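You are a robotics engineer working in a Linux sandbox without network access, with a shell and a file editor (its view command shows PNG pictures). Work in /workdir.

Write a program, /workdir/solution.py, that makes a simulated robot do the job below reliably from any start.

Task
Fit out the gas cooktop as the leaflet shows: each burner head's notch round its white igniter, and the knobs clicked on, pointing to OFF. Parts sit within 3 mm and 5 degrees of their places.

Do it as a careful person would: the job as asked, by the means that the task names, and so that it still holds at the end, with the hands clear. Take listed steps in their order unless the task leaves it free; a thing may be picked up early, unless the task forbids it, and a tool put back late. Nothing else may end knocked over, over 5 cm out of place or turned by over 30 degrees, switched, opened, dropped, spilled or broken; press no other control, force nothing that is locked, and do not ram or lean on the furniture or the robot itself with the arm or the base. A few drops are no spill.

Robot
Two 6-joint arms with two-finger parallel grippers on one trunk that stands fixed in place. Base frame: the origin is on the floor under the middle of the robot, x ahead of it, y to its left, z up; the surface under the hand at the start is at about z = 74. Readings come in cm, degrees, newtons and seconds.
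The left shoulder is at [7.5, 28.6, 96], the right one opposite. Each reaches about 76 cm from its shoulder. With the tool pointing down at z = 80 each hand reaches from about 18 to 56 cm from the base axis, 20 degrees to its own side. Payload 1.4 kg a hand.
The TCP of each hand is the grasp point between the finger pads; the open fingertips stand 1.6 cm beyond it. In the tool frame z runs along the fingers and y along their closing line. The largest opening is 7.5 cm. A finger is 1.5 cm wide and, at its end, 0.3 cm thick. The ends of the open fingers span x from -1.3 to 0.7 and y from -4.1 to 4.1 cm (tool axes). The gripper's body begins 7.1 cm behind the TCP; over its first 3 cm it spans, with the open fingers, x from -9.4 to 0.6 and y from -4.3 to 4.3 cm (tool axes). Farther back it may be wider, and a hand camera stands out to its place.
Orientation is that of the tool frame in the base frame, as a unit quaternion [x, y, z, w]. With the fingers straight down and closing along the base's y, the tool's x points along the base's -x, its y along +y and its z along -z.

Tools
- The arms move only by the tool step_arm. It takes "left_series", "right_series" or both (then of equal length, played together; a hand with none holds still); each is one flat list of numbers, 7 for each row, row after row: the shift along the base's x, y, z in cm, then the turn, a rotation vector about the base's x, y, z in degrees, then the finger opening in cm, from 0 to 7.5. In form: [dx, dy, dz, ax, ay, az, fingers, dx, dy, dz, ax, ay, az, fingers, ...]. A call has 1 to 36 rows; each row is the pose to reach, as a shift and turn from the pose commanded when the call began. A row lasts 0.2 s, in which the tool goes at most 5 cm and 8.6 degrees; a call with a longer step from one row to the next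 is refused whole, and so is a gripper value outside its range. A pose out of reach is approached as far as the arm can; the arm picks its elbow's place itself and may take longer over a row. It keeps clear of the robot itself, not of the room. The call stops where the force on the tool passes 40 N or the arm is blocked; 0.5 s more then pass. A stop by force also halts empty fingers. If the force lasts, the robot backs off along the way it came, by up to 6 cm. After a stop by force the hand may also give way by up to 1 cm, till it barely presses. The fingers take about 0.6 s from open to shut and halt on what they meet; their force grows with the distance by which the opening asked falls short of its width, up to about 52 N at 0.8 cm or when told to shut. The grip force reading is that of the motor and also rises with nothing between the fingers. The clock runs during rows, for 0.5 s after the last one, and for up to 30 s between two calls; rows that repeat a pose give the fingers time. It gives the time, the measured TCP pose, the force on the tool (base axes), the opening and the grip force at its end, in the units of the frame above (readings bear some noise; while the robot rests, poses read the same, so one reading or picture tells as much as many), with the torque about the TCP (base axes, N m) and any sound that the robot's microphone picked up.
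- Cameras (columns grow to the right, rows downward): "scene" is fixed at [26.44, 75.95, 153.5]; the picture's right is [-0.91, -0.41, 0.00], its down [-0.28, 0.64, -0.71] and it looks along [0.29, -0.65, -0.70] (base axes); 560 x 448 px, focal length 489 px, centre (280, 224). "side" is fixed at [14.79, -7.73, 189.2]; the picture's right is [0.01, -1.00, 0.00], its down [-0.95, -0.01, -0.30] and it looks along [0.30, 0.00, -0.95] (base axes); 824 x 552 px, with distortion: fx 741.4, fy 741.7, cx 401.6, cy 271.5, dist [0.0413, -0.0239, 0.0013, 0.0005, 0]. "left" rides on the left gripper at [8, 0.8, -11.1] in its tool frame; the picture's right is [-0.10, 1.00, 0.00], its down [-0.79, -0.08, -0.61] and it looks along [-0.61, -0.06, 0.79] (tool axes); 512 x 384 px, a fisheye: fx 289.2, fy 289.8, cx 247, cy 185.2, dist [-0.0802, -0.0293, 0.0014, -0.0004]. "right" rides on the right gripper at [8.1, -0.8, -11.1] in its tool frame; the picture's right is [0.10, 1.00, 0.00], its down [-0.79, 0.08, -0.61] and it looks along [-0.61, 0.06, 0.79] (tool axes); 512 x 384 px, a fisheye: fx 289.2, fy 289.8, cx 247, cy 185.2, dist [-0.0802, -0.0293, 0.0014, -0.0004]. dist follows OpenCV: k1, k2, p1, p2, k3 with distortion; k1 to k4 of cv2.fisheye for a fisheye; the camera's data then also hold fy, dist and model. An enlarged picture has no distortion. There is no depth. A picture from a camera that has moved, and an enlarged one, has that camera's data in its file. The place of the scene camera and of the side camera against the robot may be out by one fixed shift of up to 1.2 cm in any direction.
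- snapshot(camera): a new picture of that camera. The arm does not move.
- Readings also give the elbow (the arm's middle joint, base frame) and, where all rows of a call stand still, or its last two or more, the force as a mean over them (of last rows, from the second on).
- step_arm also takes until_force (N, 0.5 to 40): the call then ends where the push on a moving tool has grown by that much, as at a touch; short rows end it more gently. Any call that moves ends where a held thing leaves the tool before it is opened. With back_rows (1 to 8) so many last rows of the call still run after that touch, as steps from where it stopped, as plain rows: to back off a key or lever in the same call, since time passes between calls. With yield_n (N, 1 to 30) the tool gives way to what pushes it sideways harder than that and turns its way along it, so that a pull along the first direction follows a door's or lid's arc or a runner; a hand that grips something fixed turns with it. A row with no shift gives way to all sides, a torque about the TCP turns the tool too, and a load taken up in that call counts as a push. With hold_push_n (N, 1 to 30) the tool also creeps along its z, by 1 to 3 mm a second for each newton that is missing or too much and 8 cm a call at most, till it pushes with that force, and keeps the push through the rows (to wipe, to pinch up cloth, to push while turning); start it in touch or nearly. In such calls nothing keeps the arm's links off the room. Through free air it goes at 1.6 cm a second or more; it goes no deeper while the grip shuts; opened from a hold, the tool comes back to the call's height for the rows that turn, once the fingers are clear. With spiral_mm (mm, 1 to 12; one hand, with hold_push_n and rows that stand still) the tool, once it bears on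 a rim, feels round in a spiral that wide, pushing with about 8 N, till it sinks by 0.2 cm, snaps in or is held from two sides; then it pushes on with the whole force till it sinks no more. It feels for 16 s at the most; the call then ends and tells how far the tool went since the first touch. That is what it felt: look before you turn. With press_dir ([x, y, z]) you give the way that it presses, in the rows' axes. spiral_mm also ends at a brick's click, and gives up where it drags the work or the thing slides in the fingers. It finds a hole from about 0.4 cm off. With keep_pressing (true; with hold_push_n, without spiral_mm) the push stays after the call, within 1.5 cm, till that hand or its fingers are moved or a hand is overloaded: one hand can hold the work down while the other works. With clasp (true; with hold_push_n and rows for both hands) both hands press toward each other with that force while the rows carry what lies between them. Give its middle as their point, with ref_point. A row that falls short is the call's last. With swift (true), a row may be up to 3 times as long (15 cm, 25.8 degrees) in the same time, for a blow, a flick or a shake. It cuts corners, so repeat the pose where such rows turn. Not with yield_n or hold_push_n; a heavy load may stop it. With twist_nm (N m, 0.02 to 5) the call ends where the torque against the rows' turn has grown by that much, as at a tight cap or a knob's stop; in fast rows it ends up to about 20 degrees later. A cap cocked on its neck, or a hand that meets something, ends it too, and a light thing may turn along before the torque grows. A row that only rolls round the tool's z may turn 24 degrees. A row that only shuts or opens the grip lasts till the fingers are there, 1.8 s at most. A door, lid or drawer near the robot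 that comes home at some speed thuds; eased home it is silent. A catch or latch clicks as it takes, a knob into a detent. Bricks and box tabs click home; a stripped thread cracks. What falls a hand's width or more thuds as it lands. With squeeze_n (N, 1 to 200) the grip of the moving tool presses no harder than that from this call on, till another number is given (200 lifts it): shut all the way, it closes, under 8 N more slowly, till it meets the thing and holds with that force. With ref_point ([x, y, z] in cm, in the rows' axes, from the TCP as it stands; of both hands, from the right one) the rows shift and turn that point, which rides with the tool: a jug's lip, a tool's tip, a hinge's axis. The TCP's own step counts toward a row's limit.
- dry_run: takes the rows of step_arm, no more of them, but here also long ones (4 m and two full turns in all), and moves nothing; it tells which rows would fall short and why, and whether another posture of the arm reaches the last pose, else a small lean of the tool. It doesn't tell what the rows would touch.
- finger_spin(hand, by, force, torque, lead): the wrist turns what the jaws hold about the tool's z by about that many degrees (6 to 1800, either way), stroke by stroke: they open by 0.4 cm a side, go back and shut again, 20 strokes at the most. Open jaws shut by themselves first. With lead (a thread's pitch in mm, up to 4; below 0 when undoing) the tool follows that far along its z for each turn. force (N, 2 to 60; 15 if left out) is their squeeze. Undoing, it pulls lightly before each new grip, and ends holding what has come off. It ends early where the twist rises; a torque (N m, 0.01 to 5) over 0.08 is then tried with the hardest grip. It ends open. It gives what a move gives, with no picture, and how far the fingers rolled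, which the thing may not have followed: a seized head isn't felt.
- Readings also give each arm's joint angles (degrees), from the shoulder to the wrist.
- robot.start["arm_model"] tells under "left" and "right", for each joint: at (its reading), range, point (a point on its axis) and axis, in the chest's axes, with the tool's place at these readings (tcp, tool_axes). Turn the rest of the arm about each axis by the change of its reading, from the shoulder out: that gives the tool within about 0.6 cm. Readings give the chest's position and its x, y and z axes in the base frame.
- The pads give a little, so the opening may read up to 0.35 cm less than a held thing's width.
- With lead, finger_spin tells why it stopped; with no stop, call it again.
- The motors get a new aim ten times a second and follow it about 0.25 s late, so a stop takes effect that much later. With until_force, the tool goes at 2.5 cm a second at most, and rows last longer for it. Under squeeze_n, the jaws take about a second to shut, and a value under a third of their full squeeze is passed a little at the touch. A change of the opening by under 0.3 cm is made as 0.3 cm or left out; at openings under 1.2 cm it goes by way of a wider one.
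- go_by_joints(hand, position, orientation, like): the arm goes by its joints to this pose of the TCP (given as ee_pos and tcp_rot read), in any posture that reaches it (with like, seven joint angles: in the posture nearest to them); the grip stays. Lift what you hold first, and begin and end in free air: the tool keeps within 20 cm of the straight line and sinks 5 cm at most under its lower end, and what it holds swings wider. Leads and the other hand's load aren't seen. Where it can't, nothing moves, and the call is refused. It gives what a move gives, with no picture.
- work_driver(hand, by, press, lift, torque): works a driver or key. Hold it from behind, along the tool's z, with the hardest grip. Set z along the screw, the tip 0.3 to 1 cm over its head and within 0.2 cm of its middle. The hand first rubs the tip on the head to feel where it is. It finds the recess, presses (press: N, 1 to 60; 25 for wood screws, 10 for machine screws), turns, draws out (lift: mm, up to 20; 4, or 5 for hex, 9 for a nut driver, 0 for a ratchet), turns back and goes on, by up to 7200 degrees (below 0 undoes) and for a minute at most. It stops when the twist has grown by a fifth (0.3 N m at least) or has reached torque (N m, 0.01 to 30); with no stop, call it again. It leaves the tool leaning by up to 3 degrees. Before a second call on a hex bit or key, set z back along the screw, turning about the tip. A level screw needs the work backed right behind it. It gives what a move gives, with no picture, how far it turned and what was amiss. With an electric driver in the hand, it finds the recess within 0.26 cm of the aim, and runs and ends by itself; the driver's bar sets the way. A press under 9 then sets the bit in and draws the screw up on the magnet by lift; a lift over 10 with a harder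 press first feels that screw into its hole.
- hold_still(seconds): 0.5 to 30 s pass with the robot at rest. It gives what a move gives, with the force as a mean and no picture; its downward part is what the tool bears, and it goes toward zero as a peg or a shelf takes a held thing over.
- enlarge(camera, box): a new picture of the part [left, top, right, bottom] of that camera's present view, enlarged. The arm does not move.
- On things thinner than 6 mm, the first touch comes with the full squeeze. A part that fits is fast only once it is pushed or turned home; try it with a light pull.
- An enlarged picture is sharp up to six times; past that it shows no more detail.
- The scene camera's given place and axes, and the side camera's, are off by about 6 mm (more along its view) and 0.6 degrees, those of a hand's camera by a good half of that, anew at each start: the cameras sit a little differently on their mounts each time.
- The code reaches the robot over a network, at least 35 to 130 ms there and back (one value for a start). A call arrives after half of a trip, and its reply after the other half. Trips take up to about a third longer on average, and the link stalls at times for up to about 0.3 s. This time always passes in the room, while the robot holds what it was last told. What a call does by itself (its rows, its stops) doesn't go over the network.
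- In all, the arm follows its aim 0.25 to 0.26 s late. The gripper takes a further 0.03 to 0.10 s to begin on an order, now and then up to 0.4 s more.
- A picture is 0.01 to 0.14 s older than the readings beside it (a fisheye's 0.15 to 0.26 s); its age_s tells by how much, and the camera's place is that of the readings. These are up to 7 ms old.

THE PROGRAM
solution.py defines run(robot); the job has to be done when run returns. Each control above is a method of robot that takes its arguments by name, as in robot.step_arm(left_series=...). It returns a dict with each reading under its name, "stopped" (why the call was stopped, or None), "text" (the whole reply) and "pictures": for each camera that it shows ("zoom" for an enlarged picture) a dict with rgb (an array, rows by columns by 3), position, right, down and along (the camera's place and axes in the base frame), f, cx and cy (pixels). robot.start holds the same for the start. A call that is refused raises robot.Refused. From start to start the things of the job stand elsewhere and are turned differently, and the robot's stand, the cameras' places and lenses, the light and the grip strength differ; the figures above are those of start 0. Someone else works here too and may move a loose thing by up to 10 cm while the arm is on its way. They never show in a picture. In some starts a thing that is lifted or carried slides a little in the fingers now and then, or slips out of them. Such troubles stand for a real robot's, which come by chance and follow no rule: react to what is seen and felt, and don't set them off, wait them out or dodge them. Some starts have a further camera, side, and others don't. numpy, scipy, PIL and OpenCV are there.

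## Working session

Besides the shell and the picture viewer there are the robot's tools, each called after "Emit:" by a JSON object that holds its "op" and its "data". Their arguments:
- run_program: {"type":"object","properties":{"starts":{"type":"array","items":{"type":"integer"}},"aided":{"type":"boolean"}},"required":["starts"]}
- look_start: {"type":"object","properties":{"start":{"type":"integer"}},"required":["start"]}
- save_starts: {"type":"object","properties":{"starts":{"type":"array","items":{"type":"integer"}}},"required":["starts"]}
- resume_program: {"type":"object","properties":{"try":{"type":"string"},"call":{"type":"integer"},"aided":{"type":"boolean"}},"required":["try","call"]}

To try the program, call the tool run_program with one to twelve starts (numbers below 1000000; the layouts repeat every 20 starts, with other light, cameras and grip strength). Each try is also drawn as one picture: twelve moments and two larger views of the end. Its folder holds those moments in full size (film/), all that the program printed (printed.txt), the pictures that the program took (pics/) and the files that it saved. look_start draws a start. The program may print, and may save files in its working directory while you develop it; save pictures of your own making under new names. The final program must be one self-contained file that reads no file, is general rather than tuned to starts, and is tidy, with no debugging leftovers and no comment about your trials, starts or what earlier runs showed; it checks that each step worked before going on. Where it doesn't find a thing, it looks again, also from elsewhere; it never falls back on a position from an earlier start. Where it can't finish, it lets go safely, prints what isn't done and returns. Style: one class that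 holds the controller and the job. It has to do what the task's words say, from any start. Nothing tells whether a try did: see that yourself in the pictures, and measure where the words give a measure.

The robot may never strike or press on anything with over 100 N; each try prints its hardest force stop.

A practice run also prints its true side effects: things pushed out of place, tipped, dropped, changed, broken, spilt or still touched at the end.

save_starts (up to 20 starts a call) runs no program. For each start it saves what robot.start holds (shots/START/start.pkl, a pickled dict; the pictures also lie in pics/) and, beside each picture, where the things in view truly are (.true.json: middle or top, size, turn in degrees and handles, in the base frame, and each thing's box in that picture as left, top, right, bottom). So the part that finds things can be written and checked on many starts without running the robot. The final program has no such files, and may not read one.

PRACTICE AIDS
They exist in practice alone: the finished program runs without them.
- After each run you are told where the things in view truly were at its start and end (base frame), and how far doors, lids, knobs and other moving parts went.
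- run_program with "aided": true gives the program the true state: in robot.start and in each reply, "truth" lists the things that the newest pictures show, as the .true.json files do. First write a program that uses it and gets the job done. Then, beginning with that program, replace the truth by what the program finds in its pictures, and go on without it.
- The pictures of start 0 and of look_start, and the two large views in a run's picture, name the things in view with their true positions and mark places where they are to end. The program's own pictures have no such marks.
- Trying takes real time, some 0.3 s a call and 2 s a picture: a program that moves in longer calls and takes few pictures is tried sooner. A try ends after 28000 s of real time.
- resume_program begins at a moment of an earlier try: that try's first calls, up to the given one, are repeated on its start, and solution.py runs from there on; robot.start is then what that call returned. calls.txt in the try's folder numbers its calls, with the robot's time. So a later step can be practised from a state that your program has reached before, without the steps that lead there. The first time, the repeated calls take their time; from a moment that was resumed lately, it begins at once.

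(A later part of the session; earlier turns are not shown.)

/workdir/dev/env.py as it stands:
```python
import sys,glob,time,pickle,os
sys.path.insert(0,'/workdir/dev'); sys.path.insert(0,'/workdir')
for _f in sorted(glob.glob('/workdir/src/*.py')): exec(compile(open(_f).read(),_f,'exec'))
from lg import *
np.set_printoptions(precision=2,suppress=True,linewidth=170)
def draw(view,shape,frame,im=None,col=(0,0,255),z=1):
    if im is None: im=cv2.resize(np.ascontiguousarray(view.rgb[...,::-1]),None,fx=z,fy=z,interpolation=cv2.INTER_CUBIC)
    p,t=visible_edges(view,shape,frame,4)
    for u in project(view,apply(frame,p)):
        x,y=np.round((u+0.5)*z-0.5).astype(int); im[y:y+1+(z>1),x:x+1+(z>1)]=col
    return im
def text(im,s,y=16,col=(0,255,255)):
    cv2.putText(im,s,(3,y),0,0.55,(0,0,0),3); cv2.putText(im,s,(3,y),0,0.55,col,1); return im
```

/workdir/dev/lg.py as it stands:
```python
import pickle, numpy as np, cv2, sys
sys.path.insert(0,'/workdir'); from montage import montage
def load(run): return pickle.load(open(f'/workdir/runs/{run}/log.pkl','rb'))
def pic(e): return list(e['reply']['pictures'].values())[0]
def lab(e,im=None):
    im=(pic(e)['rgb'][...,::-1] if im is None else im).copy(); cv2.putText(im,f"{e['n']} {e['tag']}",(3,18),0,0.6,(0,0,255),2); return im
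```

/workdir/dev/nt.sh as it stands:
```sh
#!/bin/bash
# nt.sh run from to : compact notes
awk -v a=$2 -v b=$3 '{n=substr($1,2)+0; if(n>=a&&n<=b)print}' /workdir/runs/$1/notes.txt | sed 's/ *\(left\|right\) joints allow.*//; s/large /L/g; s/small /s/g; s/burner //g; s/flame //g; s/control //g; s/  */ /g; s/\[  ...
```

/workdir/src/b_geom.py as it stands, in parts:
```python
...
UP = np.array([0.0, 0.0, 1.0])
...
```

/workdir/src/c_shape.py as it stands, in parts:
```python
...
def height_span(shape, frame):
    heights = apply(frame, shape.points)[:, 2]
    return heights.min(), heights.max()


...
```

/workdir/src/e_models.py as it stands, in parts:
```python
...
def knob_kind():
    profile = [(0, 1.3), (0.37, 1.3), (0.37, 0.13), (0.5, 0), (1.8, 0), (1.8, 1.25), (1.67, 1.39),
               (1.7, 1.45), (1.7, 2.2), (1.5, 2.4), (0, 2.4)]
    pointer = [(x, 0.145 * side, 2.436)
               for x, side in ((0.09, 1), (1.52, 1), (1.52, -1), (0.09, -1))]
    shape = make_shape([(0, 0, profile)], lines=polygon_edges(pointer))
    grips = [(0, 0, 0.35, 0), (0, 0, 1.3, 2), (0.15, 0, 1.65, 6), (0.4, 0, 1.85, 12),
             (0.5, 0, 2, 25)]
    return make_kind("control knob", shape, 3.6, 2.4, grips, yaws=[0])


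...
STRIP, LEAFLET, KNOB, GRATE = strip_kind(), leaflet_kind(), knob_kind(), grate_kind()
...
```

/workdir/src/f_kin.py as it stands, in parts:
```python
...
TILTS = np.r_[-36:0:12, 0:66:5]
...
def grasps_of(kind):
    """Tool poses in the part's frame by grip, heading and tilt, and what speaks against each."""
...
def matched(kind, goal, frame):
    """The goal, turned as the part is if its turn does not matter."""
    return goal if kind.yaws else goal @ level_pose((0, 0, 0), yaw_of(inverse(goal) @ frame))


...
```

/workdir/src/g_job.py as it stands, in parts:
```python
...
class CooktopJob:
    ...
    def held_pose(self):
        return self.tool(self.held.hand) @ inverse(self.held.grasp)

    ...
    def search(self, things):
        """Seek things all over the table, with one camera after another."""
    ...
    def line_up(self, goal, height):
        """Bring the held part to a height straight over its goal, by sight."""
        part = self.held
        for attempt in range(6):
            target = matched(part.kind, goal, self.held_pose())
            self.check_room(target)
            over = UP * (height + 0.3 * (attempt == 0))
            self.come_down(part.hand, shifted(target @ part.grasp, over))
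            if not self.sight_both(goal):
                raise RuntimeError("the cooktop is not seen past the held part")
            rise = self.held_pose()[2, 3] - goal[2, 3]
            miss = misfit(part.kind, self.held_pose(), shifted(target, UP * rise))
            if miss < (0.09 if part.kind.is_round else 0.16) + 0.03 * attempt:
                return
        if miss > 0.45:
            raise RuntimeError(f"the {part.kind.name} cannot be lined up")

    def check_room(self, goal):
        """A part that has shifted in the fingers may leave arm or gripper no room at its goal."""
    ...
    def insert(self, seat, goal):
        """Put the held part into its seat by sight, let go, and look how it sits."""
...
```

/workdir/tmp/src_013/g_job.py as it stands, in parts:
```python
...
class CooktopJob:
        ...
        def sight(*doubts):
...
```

View /workdir/tmp/a.png

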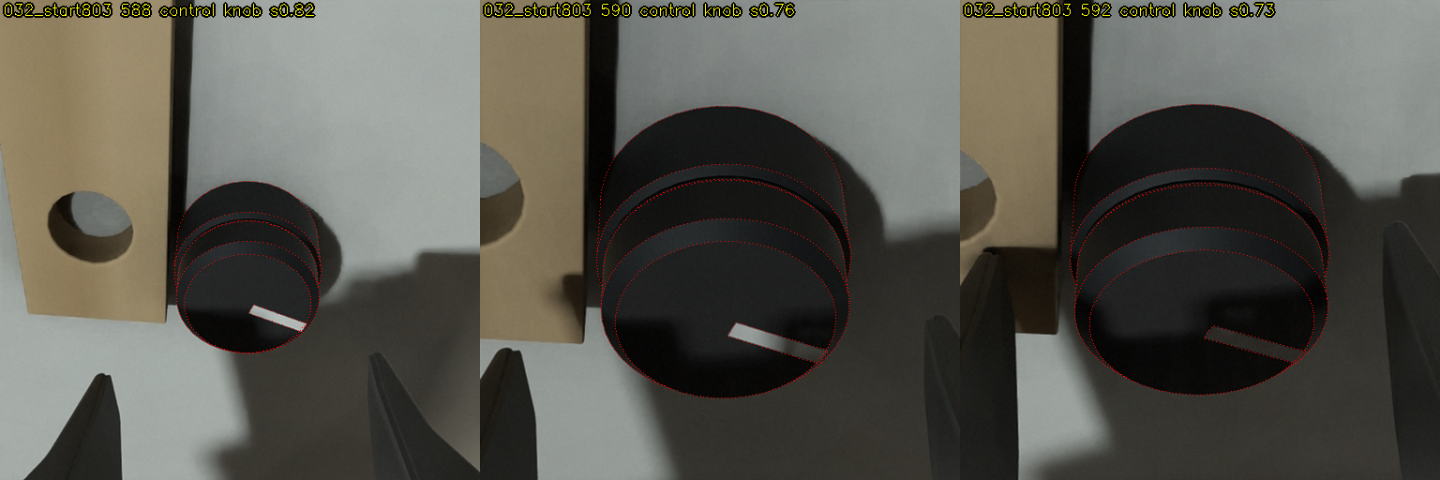

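```bash
cd /workdir && python3 - <<'E'
import glob,re,sys,collections
sys.path.insert(0,'.')
exec(open('dev/env.py').read())
G,_=grasps_of(KNOB)
R=collections.defaultdict(list)
for f in sorted(glob.glob('runs/02[5-9]*/notes.txt')+glob.glob('runs/03*/notes.txt')):
    L=open(f).read().split('\n')
    for i,l in enumerate(L):
        m=re.search(r'pick (left|right) control knob T\(([-\d.]+),([-\d.]+),([-\d.]+) h([-\d.]+) t([-\d.]+)\)',l)
        if not m: continue
        z,t=float(m.group(4)),float(m.group(6))
        js=[j for j,T in enumerate(TILTS) if abs(abs(T)-t)<0.2]
        k=[g for g in range(5) for j in js if abs(G[g,0,j,2,3]-z)<0.02]
        for q in L[i+1:i+60]:
            w=re.search(r'~. n2 d\[0\. 0\. 0\.\].*got\[ *([-\d.]+) +([-\d.]+) +([-\d.]+) *\] F\[ *([-\d.]+) +([-\d.]+) +([-\d.]+) *\] w([\d.]+)/([\d.]+)',q)
            if w and float(w.group(8))>10:
                R[k[0] if k else -1].append((f.split('/')[1][:3]+':'+f.split('start')[1].split('/')[0],t,w.group(7),w.group(3),w.group(6),'STOP' if 'passed its' in q else '')); break
for k,v in sorted(R.items()):
    print('grip',k,len(v), collections.Counter(round(float(x[2]),1) for x in v))
    if k>0:
        for x in v: print('   ',*x)
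E
```

```text
grip 0 137 Counter({3.4: 96, 3.5: 41})
grip 1 15 Counter({3.4: 7, 3.5: 3, 3.2: 3, 0.0: 1, 3.3: 1})
    025:402 55.0 0.0 0.24 14.9 
    025:403 15.0 3.46 0. 2.2 
    027:223 15.0 3.36 -0.01 4.3 
    027:224 20.0 3.45 -0.02 3. 
    027:233 15.0 3.21 0.06 2.1 STOP
    031:713 15.0 3.36 0. 2.8 
    032:800 30.0 3.36 -0.01 5. 
    032:801 30.0 3.34 0. 4.3 
    032:802 15.0 3.4 0.04 0.5 
    032:803 15.0 3.22 0.17 5. STOP
    032:804 20.0 3.22 0.19 4.3 
    032:805 55.0 3.35 -0.03 0.3 
    032:806 5.0 3.47 -0.08 2.8 
    032:809 35.0 3.41 -0.02 0.9 
    032:813 15.0 3.37 0. 3.6 
grip 2 4 Counter({3.4: 1, 3.5: 1, 3.2: 1, 3.3: 1})
    025:222 40.0 3.44 -0.02 0.5 
    025:402 40.0 3.47 -0.09 2.2 
    028:622 40.0 3.22 -0.09 0.3 
    032:802 40.0 3.29 0.03 0.9 
grip 3 1 Counter({0.0: 1})
    032:809 45.0 0.0 0.09 0. 
```

```bash
cd /workdir && python3 - <<'E'
import glob,re,sys,collections
for f in sorted(glob.glob('runs/02[5-9]*/notes.txt')+glob.glob('runs/03*/notes.txt')):
    L=open(f).read().split('\n')
    for i,l in enumerate(L):
        m=re.search(r'pick (left|right) burner grate T\(([-\d.]+),([-\d.]+),([-\d.]+) h([-\d.]+) t([-\d.]+)\)',l)
        if not m: continue
        x,y,z,h,t=map(float,m.groups()[1:])
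        held=[];out='';mode=''
        for q in L[i+1:i+200]:
            w=re.search(r' held .* in tool \[.*?\] \[ *([-\d.]+) +([-\d.]+) +([-\d.]+) *\]',q)
            if w:
                import numpy as np
                held.append(np.degrees(np.arctan2(-float(w.group(1)),-float(w.group(3)))))
            if re.search(r'\] +(insert|set_down) ',q) and not mode: mode=q.split()[1]
            if 'TROUBLE' in q: out=q.split('TROUBLE')[1][:70]; break
            if '=>' in q: out='ok'; break
        r=max(abs(x),abs(y))
        if 'fd' in out or 'forced' in out: continue
        if out!='ok' or (held and max(held)-min(held)>4) or r>6.5:
            print(f.split('/')[1],f'{x:5.1f} {y:5.1f} {z:4.1f} h{h:4.0f} t{t:3.0f}',mode,' '.join(f'{a:.0f}' for a in held),out)
E
```

```text
025_start222   0.0   3.6  5.9 h -90 t 60 insert 60  in travel the right arm was stopped: stopped in row 7 (right hand): t
027_start231  -5.2   7.4  2.1 h  -0 t 50 insert 50 50 50 50 51 ok
027_start233  -5.9   0.0  5.8 h  -0 t 65 insert 65  in travel the right arm was stopped: stopped in row 4 (right hand): t
027_start233  -8.1   0.0  5.6 h  -0 t 60 insert 60 64 67 69 71 73 75 78 78 ok
028_start629  -8.2   0.0  5.5 h  -0 t 65 insert 65 65 65 65 65 ok
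028_start634  -7.4   5.2  2.1 h -90 t 50 insert 50 50 50 50 50 ok
028_start635  -7.4   5.2  2.1 h -90 t 50 insert 49 49 49 49 49 ok
028_start638   0.0   3.2  6.1 h -90 t 45 insert 45  in travel the left arm was stopped: stopped in row 5 (left hand): the
028_start638  -5.8   0.0  5.9 h  -0 t 60 insert 60  in travel the right arm was stopped: stopped in row 6 (right hand): t
031_start711  -5.2   7.4  2.1 h  -0 t 50 insert 50  in travel the right arm was stopped: stopped in row 6 (right hand): t
031_start713  -3.6   0.0  5.9 h  -0 t 60 insert 60  in travel the left arm was stopped: stopped in row 7 (left hand): the
031_start714  -7.4   5.2  2.1 h -90 t 50 insert 50 50 50 50 ok
031_start715  -7.4   5.2  2.1 h -90 t 50 insert 50 50 50 50 50 ok
031_start716  -3.4   0.0  6.0 h  -0 t 50 insert 51 57 58 58 58 58 ok
031_start717   0.0   3.1  6.2 h -90 t 40 insert 40 45 44 44 45 ok
031_start725  -5.7   0.0  6.0 h  -0 t 55 insert 55  in travel the left arm was stopped: stopped in row 6 (left hand): the
031_start725  -7.9   0.0  5.8 h  -0 t 50 insert 50 52 54 56 57 59 61 63 63 ok
032_start800  -7.9   0.0  5.8 h  -0 t 50 insert 50 57 62 65 71 73  in line_up the left arm was stopped: stopped in row 7 (left hand): th
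032_start800  -7.9   0.0  5.8 h  -0 t 50 insert 50 58 62 63 61 59 58 59  in line_up the burner grate cannot be lined up 
032_start801  -8.0   0.0  5.7 h  -0 t 55 insert 55 55 55 55 55 ok
032_start801   0.0   8.0  5.7 h -90 t 55 insert 55 54 55 55 55 ok
032_start802  -7.3   0.0  6.0 h  -0 t 25 insert 25 31 33 34 33 ok
032_start802   0.0   3.0  6.2 h -90 t 35 insert 35  in travel the right arm was stopped: stopped in row 4 (right hand): t
032_start802   0.0   7.3  6.0 h -90 t 25 insert 25 25 25 25 26 ok
032_start804  -7.9   0.0  5.8 h  -0 t 50 insert 50 49 49 49 51 ok
032_start805  -8.0   0.0  5.7 h  -0 t 55 insert 55 55 55 55 56 ok
032_start805  -7.9   0.0  5.8 h  -0 t 50 insert 50 49 50 50 50 ok
032_start807   0.0   7.6  5.9 h -90 t 40 insert 40 40 40 40 40 ok
032_start808  -8.2   0.0  5.5 h  -0 t 65 insert 64 68 77 78 91  in line_up the burner grate has shifted too far in the fingers 
032_start813  -8.1   0.0  5.6 h  -0 t 60 insert 61 68 72 76 78 81 94  in line_up the burner grate has shifted too far in the fingers 
032_start817  -7.3   0.0  6.0 h  -0 t 30 insert 30 30 30 30 30 ok
```

```bash
cd /workdir && python3 - <<'E'
def edit(p,pairs):
    s=open(p).read()
    for a,b in pairs:
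        assert s.count(a)==1,(a,s.count(a))
        s=s.replace(a,b)
    open(p,'w').write(s)
edit('src/e_models.py',[('(0, 0, 1.3, 2)','(0, 0, 1.45, 2)')])
edit('src/g_job.py',[('''        """Bring the held part to a height straight over its goal, by sight."""
        part = self.held
        for attempt in range(6):
            target = matched(part.kind, goal, self.held_pose())
            self.check_room(target)
            over = UP * (height + 0.3 * (attempt == 0))
''','''        """Bring the held part to a height straight over its goal, by sight; higher if it sags."""
        part = self.held
        for attempt in range(6):
            target = matched(part.kind, goal, self.held_pose())
            self.check_room(target)
            sag = self.held_pose()[2, 3] - height_span(part.kind.shape, self.held_pose())[0]
            over = UP * (height + max(sag, 0.3 * (attempt == 0)))
''')])
E
./build.sh dev && awk 'length>100 {print FILENAME": "FNR": "length}' src/*.py
```

```text
2330 solution.py
```

Emit:
{"op": "run_program", "data": {"starts": [800,808,813,903,910,911,912,914,915,916,918,919], "aided": true}}

```text
start 800: the program ran to its end; ended at 1180 s after 715 calls; force stops 0; side effects: none; picture: runs/033_start800/film.png
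truly, at the start (base frame, cm): large burner head middle [45.7, 24.8, 75.2], turned 43.0 degrees; large flame ring middle [52.1, -43.1, 74.7], turned -129.0 degrees; large burner cap middle [41.5, -35.1, 74.7], turned 114.0 degrees; burner grate middle [78.0, 32.6, 76.9], turned 19.0 degrees; small burner head middle [41.3, 0.5, 75.2], turned 128.0 degrees; small flame ring middle [40.3, -15.1, 74.7], turned 81.0 degrees; small burner cap middle [52.4, -28.5, 74.7], turned 87.0 degrees; burner grate middle [76.7, -40.6, 76.9], turned 22.0 degrees; control knob middle [59.7, 31.7, 75.2], turned -60.0 degrees; control knob middle [43.2, 41.5, 75.2], turned -172.0 degrees
truly, at the end (base frame, cm): large burner head middle [62.6, 8.0, 78.9], turned -90.0 degrees; large flame ring middle [62.7, 7.9, 80.3], turned 3.0 degrees; large burner cap middle [62.7, 8.0, 81.1], turned 155.0 degrees; burner grate middle [62.7, 8.0, 80.5], turned 0.0 degrees; small burner head middle [62.6, -12.0, 78.9], turned -91.0 degrees; small flame ring middle [62.6, -12.0, 80.3], turned 18.0 degrees; small burner cap middle [62.6, -12.0, 81.1], turned 13.0 degrees; burner grate middle [62.5, -12.0, 80.5], turned 0.0 degrees; control knob middle [50.2, -6.5, 78.9], turned -89.0 degrees; control knob middle [50.2, 2.5, 78.9], turned -89.0 degrees
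T: the burner grate cannot be lined up

start 808: the program ran to its end; ended at 1206 s after 756 calls; force stops 0; side effects: none; picture: runs/033_start808/film.png
truly, at the start (base frame, cm): large burner head middle [33.4, 32.9, 75.2], turned -82.0 degrees; large flame ring middle [33.0, -29.1, 74.7], turned -88.0 degrees; large burner cap middle [55.3, -48.5, 74.7], turned -117.0 degrees; burner grate middle [76.3, 30.6, 76.9], turned -175.0 degrees; small burner head middle [51.6, 29.7, 75.2], turned -58.0 degrees; small flame ring middle [42.9, -41.6, 74.7], turned -74.0 degrees; small burner cap middle [36.3, -18.9, 74.7], turned 73.0 degrees; burner grate middle [76.7, -48.6, 76.9], turned 10.0 degrees; control knob middle [57.8, 19.2, 75.2], turned -74.0 degrees; control knob middle [60.7, 29.2, 75.2], turned 147.0 degrees
truly, at the end (base frame, cm): large burner head middle [57.6, 3.0, 78.9], turned -90.0 degrees; large flame ring middle [57.6, 3.1, 80.3], turned -23.0 degrees; large burner cap middle [57.6, 3.1, 81.1], turned -4.0 degrees; burner grate middle [57.4, 3.0, 80.5], turned 180.0 degrees; small burner head middle [57.5, -17.0, 78.9], turned -90.0 degrees; small flame ring middle [57.5, -17.0, 80.3], turned -98.0 degrees; small burner cap middle [57.6, -17.1, 81.1], turned 82.0 degrees; burner grate middle [57.4, -17.0, 80.5], turned 0.0 degrees; control knob middle [45.2, -11.5, 78.9], turned -89.0 degrees; control knob middle [45.2, -2.5, 78.9], turned -89.0 degrees
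T: the burner grate cannot be lined up
T: the burner grate has shifted too far in the fingers

start 813: the program ran to its end; ended at 1797 s after 1029 calls; force stops 0; side effects: none; picture: runs/033_start813/film.png
truly, at the start (base frame, cm): large burner head middle [31.9, 12.8, 75.2], turned -3.0 degrees; large flame ring middle [29.3, -4.7, 74.7], turned 159.0 degrees; large burner cap middle [59.9, -20.6, 74.7], turned -176.0 degrees; burner grate middle [67.6, 51.2, 76.9], turned -121.0 degrees; small burner head middle [47.5, 47.5, 75.3], turned -130.0 degrees; small flame ring middle [52.5, -38.2, 74.7], turned -38.0 degrees; small burner cap middle [37.0, 4.0, 74.7], turned -93.0 degrees; burner grate middle [78.8, -28.4, 76.9], turned -161.0 degrees; control knob middle [41.3, 40.6, 75.2], turned 88.0 degrees; control knob middle [28.0, 26.2, 75.2], turned 29.0 degrees
truly, at the end (base frame, cm): large burner head middle [57.6, 18.0, 78.9], turned -90.0 degrees; large flame ring middle [57.5, 18.0, 80.3], turned -105.0 degrees; large burner cap middle [57.5, 18.0, 81.1], turned 57.0 degrees; burner grate middle [57.6, 18.1, 80.5], turned -90.0 degrees; small burner head middle [57.5, -2.1, 78.9], turned -90.0 degrees; small flame ring middle [57.5, -2.1, 80.3], turned 25.0 degrees; small burner cap middle [57.6, -2.1, 81.1], turned -41.0 degrees; burner grate middle [57.5, -2.1, 80.5], turned 180.0 degrees; control knob middle [45.2, 3.5, 78.9], turned -90.0 degrees; control knob middle [45.2, 12.5, 78.9], turned -90.0 degrees
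T: the large flame ring does not go in
T: the left row 4 (left hand): the held thing left the tool
T: the left row 4 (left hand): the held thing left the tool
T: the right row 7 (right hand): the held thing left the tool
T: the right row 4 (right hand): the held thing left the tool
T: the burner grate cannot be lined up
T: the left row 4 (left hand): the held thing left the tool
T: the left row 10 (left hand): the held thing left the tool
T: the left row 8 (left hand): the held thing left the tool
T: the right row 4 (right hand): the held thing left the tool
T: the right row 2 (right hand): the held thing left the tool
T: it is not seen how the control knob is turned

start 903: the program ran to its end; ended at 1321 s after 790 calls; force stops 0; side effects: none; picture: runs/033_start903/film.png
truly, at the start (base frame, cm): large burner head middle [36.6, 14.0, 75.2], turned 34.0 degrees; large flame ring middle [37.7, -27.0, 74.7], turned 99.0 degrees; large burner cap middle [60.4, -14.5, 74.7], turned -36.0 degrees; burner grate middle [65.0, 56.7, 76.9], turned 61.0 degrees; small burner head middle [27.4, 47.8, 75.2], turned 35.0 degrees; small flame ring middle [37.0, -4.6, 74.7], turned -30.0 degrees; small burner cap middle [48.8, -16.8, 74.7], turned 121.0 degrees; burner grate middle [59.9, -31.6, 76.9], turned 86.0 degrees; control knob middle [41.7, 49.6, 75.2], turned 71.0 degrees; control knob middle [28.6, 21.1, 75.2], turned 54.0 degrees
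truly, at the end (base frame, cm): large burner head middle [57.5, 23.1, 78.9], turned -90.0 degrees; large flame ring middle [57.5, 23.0, 80.3], turned -156.0 degrees; large burner cap middle [57.5, 23.0, 81.1], turned -126.0 degrees; burner grate middle [57.6, 23.0, 80.5], turned 90.0 degrees; small burner head middle [57.6, 3.0, 78.9], turned -90.0 degrees; small flame ring middle [57.7, 3.0, 80.3], turned -26.0 degrees; small burner cap middle [57.7, 3.0, 81.1], turned -27.0 degrees; burner grate middle [57.5, 3.0, 80.5], turned 90.0 degrees; control knob middle [45.2, 17.5, 78.9], turned -90.0 degrees; control knob middle [45.2, 8.5, 78.9], turned -90.0 degrees
T: the small burner head is not where it was
T: the left row 4 (left hand): the held thing left the tool
T: the right row 17 (right hand): the held thing left the tool
T: the right row 4 (right hand): the held thing left the tool
T: the right row 5 (right hand): the held thing left the tool
T: the left row 10 (left hand): the held thing left the tool
T: it is not seen how the control knob is turned
T: the right row 4 (right hand): the held thing left the tool

start 910: the program ran to its end; ended at 1003 s after 630 calls; force stops 0; side effects: none; picture: runs/033_start910/film.png
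truly, at the start (base frame, cm): large burner head middle [26.5, 27.5, 75.2], turned 77.0 degrees; large flame ring middle [31.3, -3.1, 74.7], turned -34.0 degrees; large burner cap middle [48.1, -32.8, 74.7], turned -173.0 degrees; burner grate middle [70.0, 37.0, 76.9], turned 169.0 degrees; small burner head middle [48.3, 47.4, 75.2], turned 174.0 degrees; small flame ring middle [42.2, -23.4, 74.7], turned 159.0 degrees; small burner cap middle [42.0, -41.8, 74.7], turned -110.0 degrees; burner grate middle [63.1, -32.5, 76.9], turned -104.0 degrees; control knob middle [39.5, 22.9, 75.2], turned 92.0 degrees; control knob middle [37.5, 30.4, 75.2], turned -91.0 degrees
truly, at the end (base frame, cm): large burner head middle [57.6, 13.0, 78.9], turned -91.0 degrees; large flame ring middle [57.6, 13.0, 80.3], turned -90.0 degrees; large burner cap middle [57.6, 13.1, 81.1], turned -144.0 degrees; burner grate middle [57.5, 13.0, 80.5], turned 180.0 degrees; small burner head middle [57.5, -6.9, 78.9], turned -90.0 degrees; small flame ring middle [57.6, -6.9, 80.3], turned -133.0 degrees; small burner cap middle [57.6, -7.0, 81.1], turned -9.0 degrees; burner grate middle [57.6, -7.0, 80.5], turned -90.0 degrees; control knob middle [45.2, 7.5, 78.9], turned -90.0 degrees; control knob middle [45.2, -1.5, 78.9], turned -90.0 degrees
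T: the right row 4 (right hand): the held thing left the tool

start 911: the program ran to its end; ended at 3964 s after 2257 calls; force stops 0; side effects: none; picture: runs/033_start911/film.png
truly, at the start (base frame, cm): large burner head middle [36.0, 10.0, 75.2], turned -132.0 degrees; large flame ring middle [31.5, -24.9, 74.7], turned -172.0 degrees; large burner cap middle [45.4, -47.9, 74.7], turned -161.0 degrees; burner grate middle [74.4, 33.7, 76.9], turned -51.0 degrees; small burner head middle [50.5, 24.4, 75.2], turned 149.0 degrees; small flame ring middle [31.5, -13.1, 74.7], turned 18.0 degrees; small burner cap middle [52.5, -26.3, 74.7], turned 177.0 degrees; burner grate middle [75.4, -36.5, 76.9], turned -140.0 degrees; control knob middle [35.7, 23.4, 75.2], turned -140.0 degrees; control knob middle [53.5, 40.5, 75.2], turned 40.0 degrees
truly, at the end (base frame, cm): large burner head middle [57.6, 8.0, 78.9], turned -91.0 degrees; large flame ring middle [57.6, 8.1, 80.3], turned 157.0 degrees; large burner cap middle [57.7, 8.1, 81.1], turned 164.0 degrees; burner grate middle [57.5, 7.9, 80.5], turned -90.0 degrees; small burner head middle [57.5, -11.9, 78.9], turned -90.0 degrees; small flame ring middle [57.6, -11.9, 80.3], turned 84.0 degrees; small burner cap middle [57.7, -12.0, 81.1], turned -149.0 degrees; burner grate middle [57.5, -12.0, 80.5], turned 179.0 degrees; control knob middle [14.9, 19.7, 75.8], turned -73.0 degrees; control knob middle [45.2, 2.5, 78.9], turned -90.0 degrees
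T: the left row 10 (left hand): the held thing left the tool
T: it is not seen how the control knob is turned
T: no control knob is within reach for the small burner's stem
T: no control knob is within reach for the small burner's stem
T: no control knob is within reach for the small burner's stem
T: no control knob is within reach for the small burner's stem
T: no control knob is within reach for the small burner's stem
T: no control knob is within reach for the small burner's stem
Not done: the small burner's stem has no control knob.

start 912: the program ran to its end; ended at 1081 s after 668 calls; force stops 0; side effects: none; picture: runs/033_start912/film.png
truly, at the start (base frame, cm): large burner head middle [50.3, 39.3, 75.2], turned 83.0 degrees; large flame ring middle [35.1, -8.9, 74.7], turned 57.0 degrees; large burner cap middle [54.5, -38.6, 74.7], turned -139.0 degrees; burner grate middle [73.2, 38.4, 76.9], turned -95.0 degrees; small burner head middle [42.1, 26.5, 75.3], turned -25.0 degrees; small flame ring middle [41.6, -37.6, 74.7], turned -126.0 degrees; small burner cap middle [59.2, -24.5, 74.7], turned 65.0 degrees; burner grate middle [74.2, -34.7, 76.9], turned 96.0 degrees; control knob middle [32.1, -0.7, 75.2], turned 131.0 degrees; control knob middle [59.2, 43.1, 75.2], turned -43.0 degrees
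truly, at the end (base frame, cm): large burner head middle [57.5, 13.0, 78.9], turned -90.0 degrees; large flame ring middle [57.5, 13.0, 80.3], turned 106.0 degrees; large burner cap middle [57.6, 13.0, 81.1], turned -152.0 degrees; burner grate middle [57.6, 13.0, 80.5], turned -90.0 degrees; small burner head middle [57.5, -7.1, 78.9], turned -90.0 degrees; small flame ring middle [57.5, -7.0, 80.3], turned -149.0 degrees; small burner cap middle [57.5, -7.0, 81.1], turned -130.0 degrees; burner grate middle [57.5, -6.9, 80.5], turned 90.0 degrees; control knob middle [45.2, -1.5, 78.9], turned -91.0 degrees; control knob middle [45.2, 7.5, 78.9], turned -90.0 degrees

start 914: the program ran to its end; ended at 1503 s after 910 calls; force stops 0; side effects: none; picture: runs/033_start914/film.png
truly, at the start (base frame, cm): large burner head middle [45.8, 32.5, 75.3], turned -31.0 degrees; large flame ring middle [45.3, -41.6, 74.7], turned -109.0 degrees; large burner cap middle [50.1, -32.3, 74.7], turned 55.0 degrees; burner grate middle [66.7, 32.0, 76.9], turned 46.0 degrees; small burner head middle [36.5, 10.1, 75.2], turned -131.0 degrees; small flame ring middle [54.6, -45.3, 74.7], turned 86.0 degrees; small burner cap middle [42.8, -51.2, 74.7], turned 35.0 degrees; burner grate middle [76.9, -43.1, 76.9], turned -48.0 degrees; control knob middle [55.5, 16.1, 75.2], turned 108.0 degrees; control knob middle [35.1, 19.0, 75.2], turned 124.0 degrees
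truly, at the end (base frame, cm): large burner head middle [57.6, 2.9, 78.9], turned -90.0 degrees; large flame ring middle [57.5, 3.0, 80.3], turned -158.0 degrees; large burner cap middle [57.6, 3.0, 81.1], turned 163.0 degrees; burner grate middle [57.5, 2.9, 80.5], turned 90.0 degrees; small burner head middle [57.5, -17.1, 78.9], turned -91.0 degrees; small flame ring middle [57.6, -17.1, 80.3], turned -169.0 degrees; small burner cap middle [57.5, -17.1, 81.1], turned -176.0 degrees; burner grate middle [57.6, -17.1, 80.5], turned -90.0 degrees; control knob middle [45.2, -11.5, 78.9], turned -90.0 degrees; control knob middle [45.2, -2.5, 78.9], turned -90.0 degrees
T: the large burner head is not where it was
T: the left row 4 (left hand): the held thing left the tool
T: the right row 4 (right hand): the held thing left the tool
T: the right row 4 (right hand): the held thing left the tool
T: the right row 5 (right hand): the held thing left the tool
T: it is not seen how the control knob is turned

start 915: the program ran to its end; ended at 1456 s after 825 calls; force stops 0; side effects: none; picture: runs/033_start915/film.png
truly, at the start (base frame, cm): large burner head middle [38.7, -6.9, 75.2], turned -162.0 degrees; large flame ring middle [33.4, -33.3, 74.7], turned 47.0 degrees; large burner cap middle [35.9, -16.3, 74.7], turned 115.0 degrees; burner grate middle [77.3, 26.4, 76.9], turned 95.0 degrees; small burner head middle [35.5, 6.1, 75.2], turned -135.0 degrees; small flame ring middle [40.0, -47.6, 74.7], turned 61.0 degrees; small burner cap middle [58.3, -37.6, 74.7], turned 80.0 degrees; burner grate middle [74.8, -45.6, 76.9], turned -53.0 degrees; control knob middle [58.8, 22.5, 75.2], turned -104.0 degrees; control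 knob middle [46.2, 19.2, 75.2], turned -5.0 degrees
truly, at the end (base frame, cm): large burner head middle [62.5, 3.0, 78.9], turned -89.0 degrees; large flame ring middle [62.5, 3.1, 80.3], turned 13.0 degrees; large burner cap middle [62.5, 3.0, 81.1], turned 47.0 degrees; burner grate middle [62.6, 3.0, 80.5], turned 90.0 degrees; small burner head middle [62.5, -17.0, 78.9], turned -90.0 degrees; small flame ring middle [62.6, -17.0, 80.3], turned 161.0 degrees; small burner cap middle [62.6, -17.0, 81.1], turned -10.0 degrees; burner grate middle [62.5, -17.0, 80.5], turned 0.0 degrees; control knob middle [50.2, -2.5, 78.9], turned -90.0 degrees; control knob middle [50.2, -11.5, 78.9], turned -90.0 degrees
T: the left row 4 (left hand): the held thing left the tool
T: the small burner cap is not where it was
T: the left row 3 (left hand): the force on the tool changed by as much as was asked; the commanded pose now lies on the row's line, as far along as the tool got

start 916: the program ran to its end; ended at 1589 s after 878 calls; force stops 3, the hardest at 46 N; side effects: none; picture: runs/033_start916/film.png
truly, at the start (base frame, cm): large burner head middle [32.6, 7.4, 75.2], turned -32.0 degrees; large flame ring middle [53.4, -43.5, 74.7], turned 66.0 degrees; large burner cap middle [34.6, -29.7, 74.7], turned 56.0 degrees; burner grate middle [71.7, 31.1, 76.9], turned 150.0 degrees; small burner head middle [53.4, 21.7, 75.2], turned -33.0 degrees; small flame ring middle [44.7, -39.1, 74.7], turned 158.0 degrees; small burner cap middle [61.4, -53.8, 74.7], turned 174.0 degrees; burner grate middle [73.3, -41.4, 76.9], turned -178.0 degrees; control knob middle [34.9, 18.1, 75.2], turned 14.0 degrees; control knob middle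 [45.3, 39.3, 75.2], turned -85.0 degrees
truly, at the end (base frame, cm): large burner head middle [57.6, 3.0, 78.9], turned -90.0 degrees; large flame ring middle [57.6, 3.0, 80.3], turned 94.0 degrees; large burner cap middle [57.6, 3.1, 81.1], turned 15.0 degrees; burner grate middle [57.4, 3.0, 80.5], turned 180.0 degrees; small burner head middle [57.5, -16.9, 78.9], turned -90.0 degrees; small flame ring middle [57.4, -16.9, 80.3], turned 147.0 degrees; small burner cap middle [57.4, -16.8, 81.1], turned -12.0 degrees; burner grate middle [57.5, -17.1, 80.5], turned 180.0 degrees; control knob middle [45.2, -11.5, 78.9], turned -90.0 degrees; control knob middle [45.2, -2.5, 78.9], turned -91.0 degrees
T: the burner grate is not where it was
T: the control knob is not where it was
T: the left row 2 (left hand): the force on the tool passed its limit at 41 N (the readings are from after the stop)
T: nothing near the control knob can be seen
T: the left row 1 (left hand): the force on the tool passed its limit at 45 N (the readings are from after the stop)
T: nothing near the control knob can be seen
T: the fingers do not get round the control knob
T: the right row 1 (right hand): the force on the tool passed its limit at 46 N (the readings are from after the stop)
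T: the left row 3 (left hand): the held thing left the tool

start 918: the program ran to its end; ended at 1288 s after 802 calls; force stops 0; side effects: none; picture: runs/033_start918/film.png
truly, at the start (base frame, cm): large burner head middle [30.6, 25.9, 75.2], turned 165.0 degrees; large flame ring middle [45.3, -20.7, 74.7], turned 75.0 degrees; large burner cap middle [45.2, -39.7, 74.7], turned 39.0 degrees; burner grate middle [68.7, 42.7, 76.9], turned -94.0 degrees; small burner head middle [50.0, 35.2, 75.2], turned 180.0 degrees; small flame ring middle [38.0, -2.9, 74.7], turned 71.0 degrees; small burner cap middle [36.6, -13.6, 74.7], turned 162.0 degrees; burner grate middle [79.2, -30.9, 76.9], turned -179.0 degrees; control knob middle [31.8, 9.0, 75.2], turned -87.0 degrees; control knob middle [40.5, 44.1, 75.2], turned 116.0 degrees
truly, at the end (base frame, cm): large burner head middle [57.6, 13.0, 78.9], turned -90.0 degrees; large flame ring middle [57.6, 13.1, 80.3], turned 55.0 degrees; large burner cap middle [57.7, 13.1, 81.1], turned 53.0 degrees; burner grate middle [57.6, 13.0, 80.5], turned -90.0 degrees; small burner head middle [57.6, -7.0, 78.9], turned -90.0 degrees; small flame ring middle [57.6, -7.0, 80.3], turned 42.0 degrees; small burner cap middle [57.6, -6.9, 81.1], turned -151.0 degrees; burner grate middle [57.6, -6.9, 80.5], turned 180.0 degrees; control knob middle [45.2, -1.5, 78.9], turned -89.0 degrees; control knob middle [45.2, 7.5, 78.9], turned -93.0 degrees
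T: it is not seen how the large burner head is turned
T: the large flame ring is not where it was

start 919: the program ran to its end; ended at 1026 s after 657 calls; force stops 0; side effects: none; picture: runs/033_start919/film.png
truly, at the start (base frame, cm): large burner head middle [33.8, -4.1, 75.2], turned 73.0 degrees; large flame ring middle [46.2, -41.0, 74.7], turned -136.0 degrees; large burner cap middle [29.9, -28.4, 74.7], turned 23.0 degrees; burner grate middle [66.3, 24.6, 76.9], turned 0.0 degrees; small burner head middle [42.7, 26.4, 75.3], turned -46.0 degrees; small flame ring middle [37.2, -16.3, 74.7], turned 118.0 degrees; small burner cap middle [58.0, -36.2, 74.7], turned 47.0 degrees; burner grate middle [62.8, -52.7, 76.9], turned 20.0 degrees; control knob middle [51.2, 39.5, 75.2], turned 5.0 degrees; control knob middle [30.8, 16.4, 75.2], turned -14.0 degrees
truly, at the end (base frame, cm): large burner head middle [57.6, 3.0, 78.9], turned -89.0 degrees; large flame ring middle [57.6, 3.1, 80.3], turned -46.0 degrees; large burner cap middle [57.7, 3.1, 81.1], turned 114.0 degrees; burner grate middle [57.6, 3.0, 80.5], turned 0.0 degrees; small burner head middle [57.5, -16.9, 78.9], turned -91.0 degrees; small flame ring middle [57.5, -17.0, 80.3], turned 150.0 degrees; small burner cap middle [57.6, -17.0, 81.1], turned 10.0 degrees; burner grate middle [57.5, -17.1, 80.5], turned 90.0 degrees; control knob middle [45.2, -2.5, 78.9], turned -90.0 degrees; control knob middle [45.2, -11.5, 78.9], turned -90.0 degrees
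```

```bash
cd /workdir; cat dev/ev.sh; echo; grep -nE "DROP control|FOUND.*knob|TROUBLE|next_move|=> .*knob|set_down|release" runs/033_start911/notes.txt | awk -F'[][]' '$2>560' | cut -c1-210 | head -40
```

```text
#!/bin/bash
# ev.sh run from to [width]: main events
/workdir/dev/nt.sh $1 $2 $3 400 | grep 'DROP\|FOUND\|inspect\|TROUBLE\|next_move\| => ' | sed "s/np.float64//g; s/\.\([0-9]\)[0-9]\([, ]\)/.\1\2/g; s/TROUBLE in //; s/the //g; s/next_move move/mv/; s/final=//; s/'//g" | cut -c1-${4:-150}

1269:[561]  next_move move 1.1 left T(52.92,40.49,76.06 h49.6 t25.0) -> T(44.64,3.08,79.76 h-80.1 t25.0) final=True
1300:[577]    DROP control knob row 3 (52.44,33.43,82.18 y106.8 l0.3)
1303:[579]    !! TROUBLE in travel fd 
1330:[586]    FOUND scene control knob (52.13,38.21,74.00 y120.2 l0.0) truth[ 0.37 -0.21 -0.02] y120 l0
1332:[586]  next_move move 3.3 left T(52.17,37.96,76.06 h100.2 t15.0) -> T(44.47,2.80,79.76 h-20.1 t15.0) final=True
1358:[598]    !! TROUBLE in travel the left arm was stopped: stopped in row 10 (left hand): the held thing left the tool; the commanded pose is now the measured one 
1462:[611]    FOUND scene control knob (50.45,29.34,75.81 y-108.0 l90.3) truth[ 0.42 -0.18 -0.  ] y72 l90
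1464:[611]  next_move move 46.3 left T(49.75,27.89,77.05 h-108.0 t27.1) -> T(43.45,2.50,79.29 h9.9 t65.0) final=True
1499:[628]   !! TROUBLE in insert it is not seen how the control knob is turned 
1502:[629]   set_down (36.00,0.26,74.38 y-100.3 l12.5)
1522:[640]    release
1525:[642]    => [('control knob', '(35.99,-0.18,74.00 y-101.5 l0.0)', False, 'truth[ 0.61 -0.42 -0.02] y78 l0')]
1552:[649]    FOUND scene control knob (36.11,-0.36,74.00 y78.2 l0.0) truth[ 0.49 -0.24 -0.02] y78 l0
1554:[649]  next_move move 1.0 left T(35.18,23.93,76.07 h-80.1 t20.0) -> T(44.43,2.87,79.77 h-30.1 t20.0) final=True
1579:[660]    DROP control knob row 5 (42.96,10.54,82.01 y-16.9 l1.5)
1582:[662]    !! TROUBLE in travel fd 
2389:[893]  next_move move 1.0 left T(35.82,-0.45,76.07 h18.2 t20.0) -> T(44.55,2.99,79.77 h-60.1 t20.0) final=True
2464:[928]   release
2471:[931]   => [('control knob', '(44.69,2.78,77.74 y0.3 l0.5)', True, 'truth[ 0.52 -0.27 -0.06] y0 l0')]
3212:[1151]  !! TROUBLE in carry no control knob is within reach for the small burner's stem 
3966:[1370]  !! TROUBLE in carry no control knob is within reach for the small burner's stem 
4701:[1589]  !! TROUBLE in carry no control knob is within reach for the small burner's stem 
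5385:[1813]  !! TROUBLE in carry no control knob is within reach for the small burner's stem 
6102:[2032]  !! TROUBLE in carry no control knob is within reach for the small burner's stem 
6821:[2250]  !! TROUBLE in carry no control knob is within reach for the small burner's stem 
```

```bash
cd /workdir && grep -nE "DROP control|FOUND.*knob|TROUBLE|next_move|=> .*knob" runs/033_start916/notes.txt | awk -F'[][]' '$2>520' | cut -c1-230 | head -40; echo; tail -75 runs/033_start918/notes.txt | cut -c1-190 | grep -vE "find cooktop|err \["
```

```text
1173:[524]  next_move move 10.5 right T(52.83,-35.11,85.87 h14.2 t28.0) -> T(48.58,-19.04,83.60 h0.3 t30.0) final=True
1246:[561]  next_move move 1.0 left T(43.14,37.77,76.06 h-35.2 t25.0) -> T(43.21,-4.33,79.76 h-39.7 t25.0) final=True
1273:[574]    DROP control knob row 7 (43.81,15.96,82.15 y2.5 l1.6)
1276:[576]    !! TROUBLE in travel fd 
1303:[583]    FOUND scene control knob T(36.20,19.93,76.44 h-2.8 t0.3) truth[-1.3  -1.83 -0.02] y104 l0
1305:[583]  next_move move 48.8 left T(35.51,19.35,76.44 h40.0 t55.0) -> T(31.34,37.15,76.63 h120.0 t42.5) final=False
1316:[589]   !! TROUBLE in approach the control knob is not where it was 
1431:[602]    FOUND scene control knob T(36.20,19.93,76.44 h0.0 t0.5) truth[-1.3  -1.84 -0.02] y104 l0
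1433:[602]  next_move move 48.8 left T(36.12,20.83,76.44 h-85.0 t55.0) -> T(31.34,37.15,76.67 h120.0 t42.5) final=False
1479:[626]   => [('control knob', '(31.61,36.98,74.00 y35.9 l0.0)', False, 'truth[4.29 1.02 0.58] y-57 l90')]
1501:[630]    FOUND scene control knob (33.41,37.28,75.76 y-9.1 l90.0) truth[1.81 1.74 0.04] y-57 l90
1503:[630]  next_move move 24.6 left T(34.34,35.67,76.70 h-56.4 t40.6) -> T(42.76,-3.96,79.55 h-39.7 t50.0) final=True
1588:[670]   => [('control knob', '(44.76,-2.88,76.09 y-14.1 l7.2)', False, 'truth[0.59 0.39 1.6 ] y-14 l0')]
1598:[676]  next_move move 16.5 right T(44.28,-2.90,79.60 h5.8 t37.2) -> T(43.46,-4.58,81.25 h20.3 t30.0) final=True
1606:[681]   !! TROUBLE in approach nothing near the control knob can be seen 
1618:[688]  next_move move 19.4 left T(44.28,-2.89,79.60 h-4.1 t37.2) -> T(43.46,-4.58,81.25 h10.3 t30.0) final=True
1636:[698]   !! TROUBLE in pick the left arm was stopped: stopped in row 1 (left hand): the force on the tool passed its limit at 45 N (the readings are from after the stop); the commanded pose is now the measured one 
1649:[706]  next_move move 24.5 right T(44.28,-2.90,79.60 h5.8 t37.2) -> T(43.46,-4.58,81.25 h20.3 t30.0) final=True
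1656:[710]   !! TROUBLE in approach nothing near the control knob can be seen 
1668:[717]  next_move move 24.6 left T(44.28,-2.90,79.60 h5.8 t37.2) -> T(43.46,-4.58,81.25 h20.3 t30.0) final=True
1684:[726]   !! TROUBLE in pick the fingers do not get round the control knob 
1697:[734]  next_move move 32.2 right T(44.28,-2.89,79.60 h-4.1 t37.2) -> T(43.46,-4.58,81.25 h10.3 t30.0) final=True
1715:[744]   !! TROUBLE in pick the right arm was stopped: stopped in row 1 (right hand): the force on the tool passed its limit at 46 N (the readings are from after the stop); the commanded pose is now the measured one 
1728:[752]  next_move move 32.6 left T(44.28,-2.90,79.60 h5.8 t37.2) -> T(43.46,-4.58,81.25 h20.3 t30.0) final=True
1766:[768]    !! TROUBLE in travel the left arm was stopped: stopped in row 3 (left hand): the held thing left the tool; the commanded pose is now the measured one 
1793:[775]    FOUND scene control knob (43.68,-4.12,78.05 y-0.0 l14.5) truth[1.56 1.54 0.37] y-2 l15
1795:[775]  next_move move 7.4 left T(42.99,-3.28,81.04 h-79.1 t36.9) -> T(43.43,-4.21,80.86 h-79.7 t25.0) final=True
1870:[808]   => [('control knob', '(43.50,-4.50,77.73 y-0.9 l0.4)', True, 'truth[ 1.71  2.01 -0.05] y-1 l0')]
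1873:[809]  next_move move 1.6 right T(33.10,15.69,76.05 h64.2 t30.0) -> T(43.21,-13.29,79.75 h-39.7 t30.0) final=True
1905:[826]    DROP control knob row 11 (43.59,-4.19,81.83 y34.9 l1.7)
1908:[828]    !! TROUBLE in travel fd 
1935:[834]    FOUND scene control knob (41.88,-0.09,77.60 y48.3 l0.0) truth[ 1.52  2.09 -0.02] y48 l0
1937:[834]  next_move move 2.3 right T(41.87,-0.46,80.76 h88.3 t25.0) -> T(43.26,-13.81,80.86 h40.3 t25.0) final=True
2014:[869]   => [('control knob', '(43.55,-13.59,77.72 y0.5 l0.4)', True, 'truth[ 1.66  2.09 -0.04] y0 l0')]

[764]  pick left control knob T(-0.28,0.24,2.06 h-40.0 t25.0)
[765]    ~l n7 d[ 0.23  0.04 -2.15] r0.9 got[ 0.22 -0.16 -2.24] F[0.  0.6 0.9] w5.28/0.0   
[766]    find control knob s0.76 c502 d[0.08 0.11 0.01] r[0.  0.  0.2] 0.4s
[766]    yaw 0 ev14.4
[767]    ~l n2 d[ 0.09  0.3  -2.69] r0.7 got[ 0.16  0.32 -2.64] F[0.1 0.5 0.1] w5.28/0.2 {'until_force': 15}  
[768]    find control knob s0.77 c529 d[ 0.01  0.02 -0.04] r[-0.   0.  -0.1] 0.5s
[768]    yaw 0 ev20.2
[769]    ~l n2 d[0. 0. 0.] r0.0 got[ 0.   -0.01 -0.01] F[-0.4 -0.3  1.9] w3.42/52.9   
[770]    find control knob s0.69 c495 d[0.02 0.05 0.04] r[0.1 0.1 0. ] 0.9s
[770]    yaw 0 ev20.0
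[770]    held (37.73,7.78,74.03 y2.9 l0.2) in tool [0.62 0.01 2.04] [-0.43  0.   -0.9 ] truth[-2.43 -0.18 -0.05] y3 l0
[770]  insert control knob (47.74,-1.27,77.70 y0.5 l0.0)
[770]   travel left T(47.49,-1.09,79.81 h-39.3 t25.4)
[771]     ~l n4 d[0.   0.   7.47] r0.0 got[-0.15  0.02  7.27] F[-0.9  0.2 -0.8] w3.42/52.6   
[772]     ~l n6 d[ 9.74 -9.19  0.55] r2.2 got[ 9.93 -9.2   0.86] F[-2.8  1.2 -0.3] w3.42/52.9   
[773]    find control knob s0.65 c464 d[-0.   -0.04  0.01] r[-0.1 -0.1  0.1] 0.5s
[773]    yaw 0 ev19.9
[773]    held (47.95,-1.32,81.82 y1.3 l0.5) in tool [ 0.6  -0.02  2.04] [-0.43  0.   -0.9 ] truth[-2.74 -0.18  0.16] y1 l0
[774]   line_up (47.74,-1.27,77.70 y0.5 l0.0) 1.65
[775]     ~l n7 d[-0.03 -0.03 -2.33] r1.2 got[-0.3  -0.15 -2.3 ] F[0.3 0.8 0. ] w3.42/53.0   
[776]     find control knob s0.73 c321 d[0.05 0.01 0.  ] r[-0.  -0.  -0.1] 0.5s
[776]     yaw 0 ev19.7
[776]     held (47.51,-1.38,79.68 y-0.2 l0.3) in tool [0.57 0.02 2.05] [-0.43  0.   -0.9 ] truth[-2.71 -0.32 -0.  ] y-1 l0
[777]     ~l n7 d[ 0.3   0.23 -0.36] r1.0 got[ 0.33  0.14 -0.43] F[-1.  -0.1  0.5] w3.42/52.3   
[778]     find control knob s0.72 c312 d[-0.04 -0.    0.01] r[ 0.1 -0.   0.4] 0.4s
[778]     yaw 0 ev19.8
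[778]     held (47.74,-1.37,79.30 y0.9 l0.1) in tool [ 0.59 -0.01  2.03] [-0.43  0.   -0.9 ] truth[-2.64 -0.23 -0.02] y0 l0
[779]     ~l n7 d[0.09 0.13 0.03] r0.3 got[0.08 0.19 0.04] F[-0.6 -0.2  1.1] w3.42/53.0   
[780]     find control knob s0.74 c325 d[ 0.05  0.01 -0.01] r[-0.1 -0.1 -0.1] 0.5s
[780]     yaw 0 ev18.4
[780]     held (47.77,-1.19,79.35 y0.7 l0.1) in tool [0.57 0.03 2.06] [-0.42  0.   -0.91] truth[-2.57 -0.31 -0.07] y0 l0
[780]   lower (47.74,-1.27,77.70 y0.5 l0.0)
[780]    sink left 1.69
[781]      ~l n2 d[ 0.   0.  -0.5] r0.0 got[ 0.   -0.05 -0.55] F[-0.4  0.6  1.4] w3.42/53.0   
[782]      ~l n2 d[ 0.   0.  -0.5] r0.0 got[-0.01  0.03 -0.44] F[-0.5 -0.6  1. ] w3.42/52.8   
[783]      ~l n2 d[ 0.   0.  -0.5] r0.0 got[ 0.03 -0.01 -0.54] F[-0.8  0.   0.6] w3.42/53.0   
[784]      ~l n2 d[ 0.    0.   -0.25] r0.0 got[ 0.05  0.01 -0.07] F[-1.3  1.1  4.7] w3.42/53.2   
[785]      ~l n2 d[ 0.    0.   -0.25] r0.0 got[-0.02 -0.02 -0.05] F[-2.1  1.7  8.1] w3.42/53.7   
[785]     -> True
[786]     find control knob s0.72 c305 d[-0.05 -0.02  0.01] r[ 0.1  0.2 -0. ] 0.7s
[786]     yaw 0 ev18.8
[786]     held (47.74,-1.27,77.75 y0.7 l0.2) in tool [ 0.58 -0.02  2.03] [-0.43  0.   -0.9 ] truth[-2.54 -0.23  0.03] y0 l0
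[786]    -> 0.17
[786]   press_home (47.74,-1.27,77.70 y0.5 l0.0)
[787]     ~l n2 d[ 0.    0.   -0.35] r0.0 got[ 0.    0.   -0.11] F[-3.9  2.8 13.5] w3.42/52.9   
[788]     ~l n2 d[ 0.    0.   -0.35] r0.0 got[-0.02  0.03 -0.08] F[-5.3  3.2 18.9] w3.42/52.8   
[789]     ~l n2 d[ 0.    0.   -0.15] r0.0 got[-0.06 -0.01 -0.08] F[-4.7  2.9 18.2] w3.42/52.6   heard: snap
[790]     ~l n2 d[0.   0.   0.72] r0.0 got[ 0.07 -0.01  0.18] F[-3.7  1.6  6.5] w3.42/52.0   
[790]   release
[791]     ~l n2 d[0. 0. 0.] r0.0 got[ 0.02 -0.01 -0.25] F[-1.2  0.4  4.1] w5.31/0.1   
[792]     ~l n3 d[0.   0.   3.81] r0.0 got[0.1  0.01 3.38] F[ 1.2 -1.  -0.7] w5.31/0.0   
[793]    find control knob s0.79 c341 d[-0.02 -0.06  0.2 ] r[ 0.2 -0.2  0.5] 0.4s
[793]    yaw 0 ev20.1
[793]   => [('control knob', '(47.69,-1.24,77.83 y1.3 l0.6)', True, 'truth[-2.51 -0.26 -0.14] y1 l0')]
[793] check_seats
[793]  travel left T(-4.00,60.00,94.00 h108.0 t0.0)
[794]    ~l n2 d[0.   0.   1.62] r0.0 got[0.04 0.06 1.57] F[ 0.2 -0.2 -0.7] w5.31/0.0   
[795]    ~l n25 d[-20.13  56.26   4.6 ] r87.4 got[-20.28  56.35   4.91] F[ 0.3 -0.3  0.4] w5.31/0.0   
[796]    ~l n13 d[-31.65   6.16   4.43] r61.7 got[-31.7    6.15   4.31] F[ 0.5 -1.1 -0.2] w5.31/0.1   
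[802] END 2368s real, cpu 250s
```

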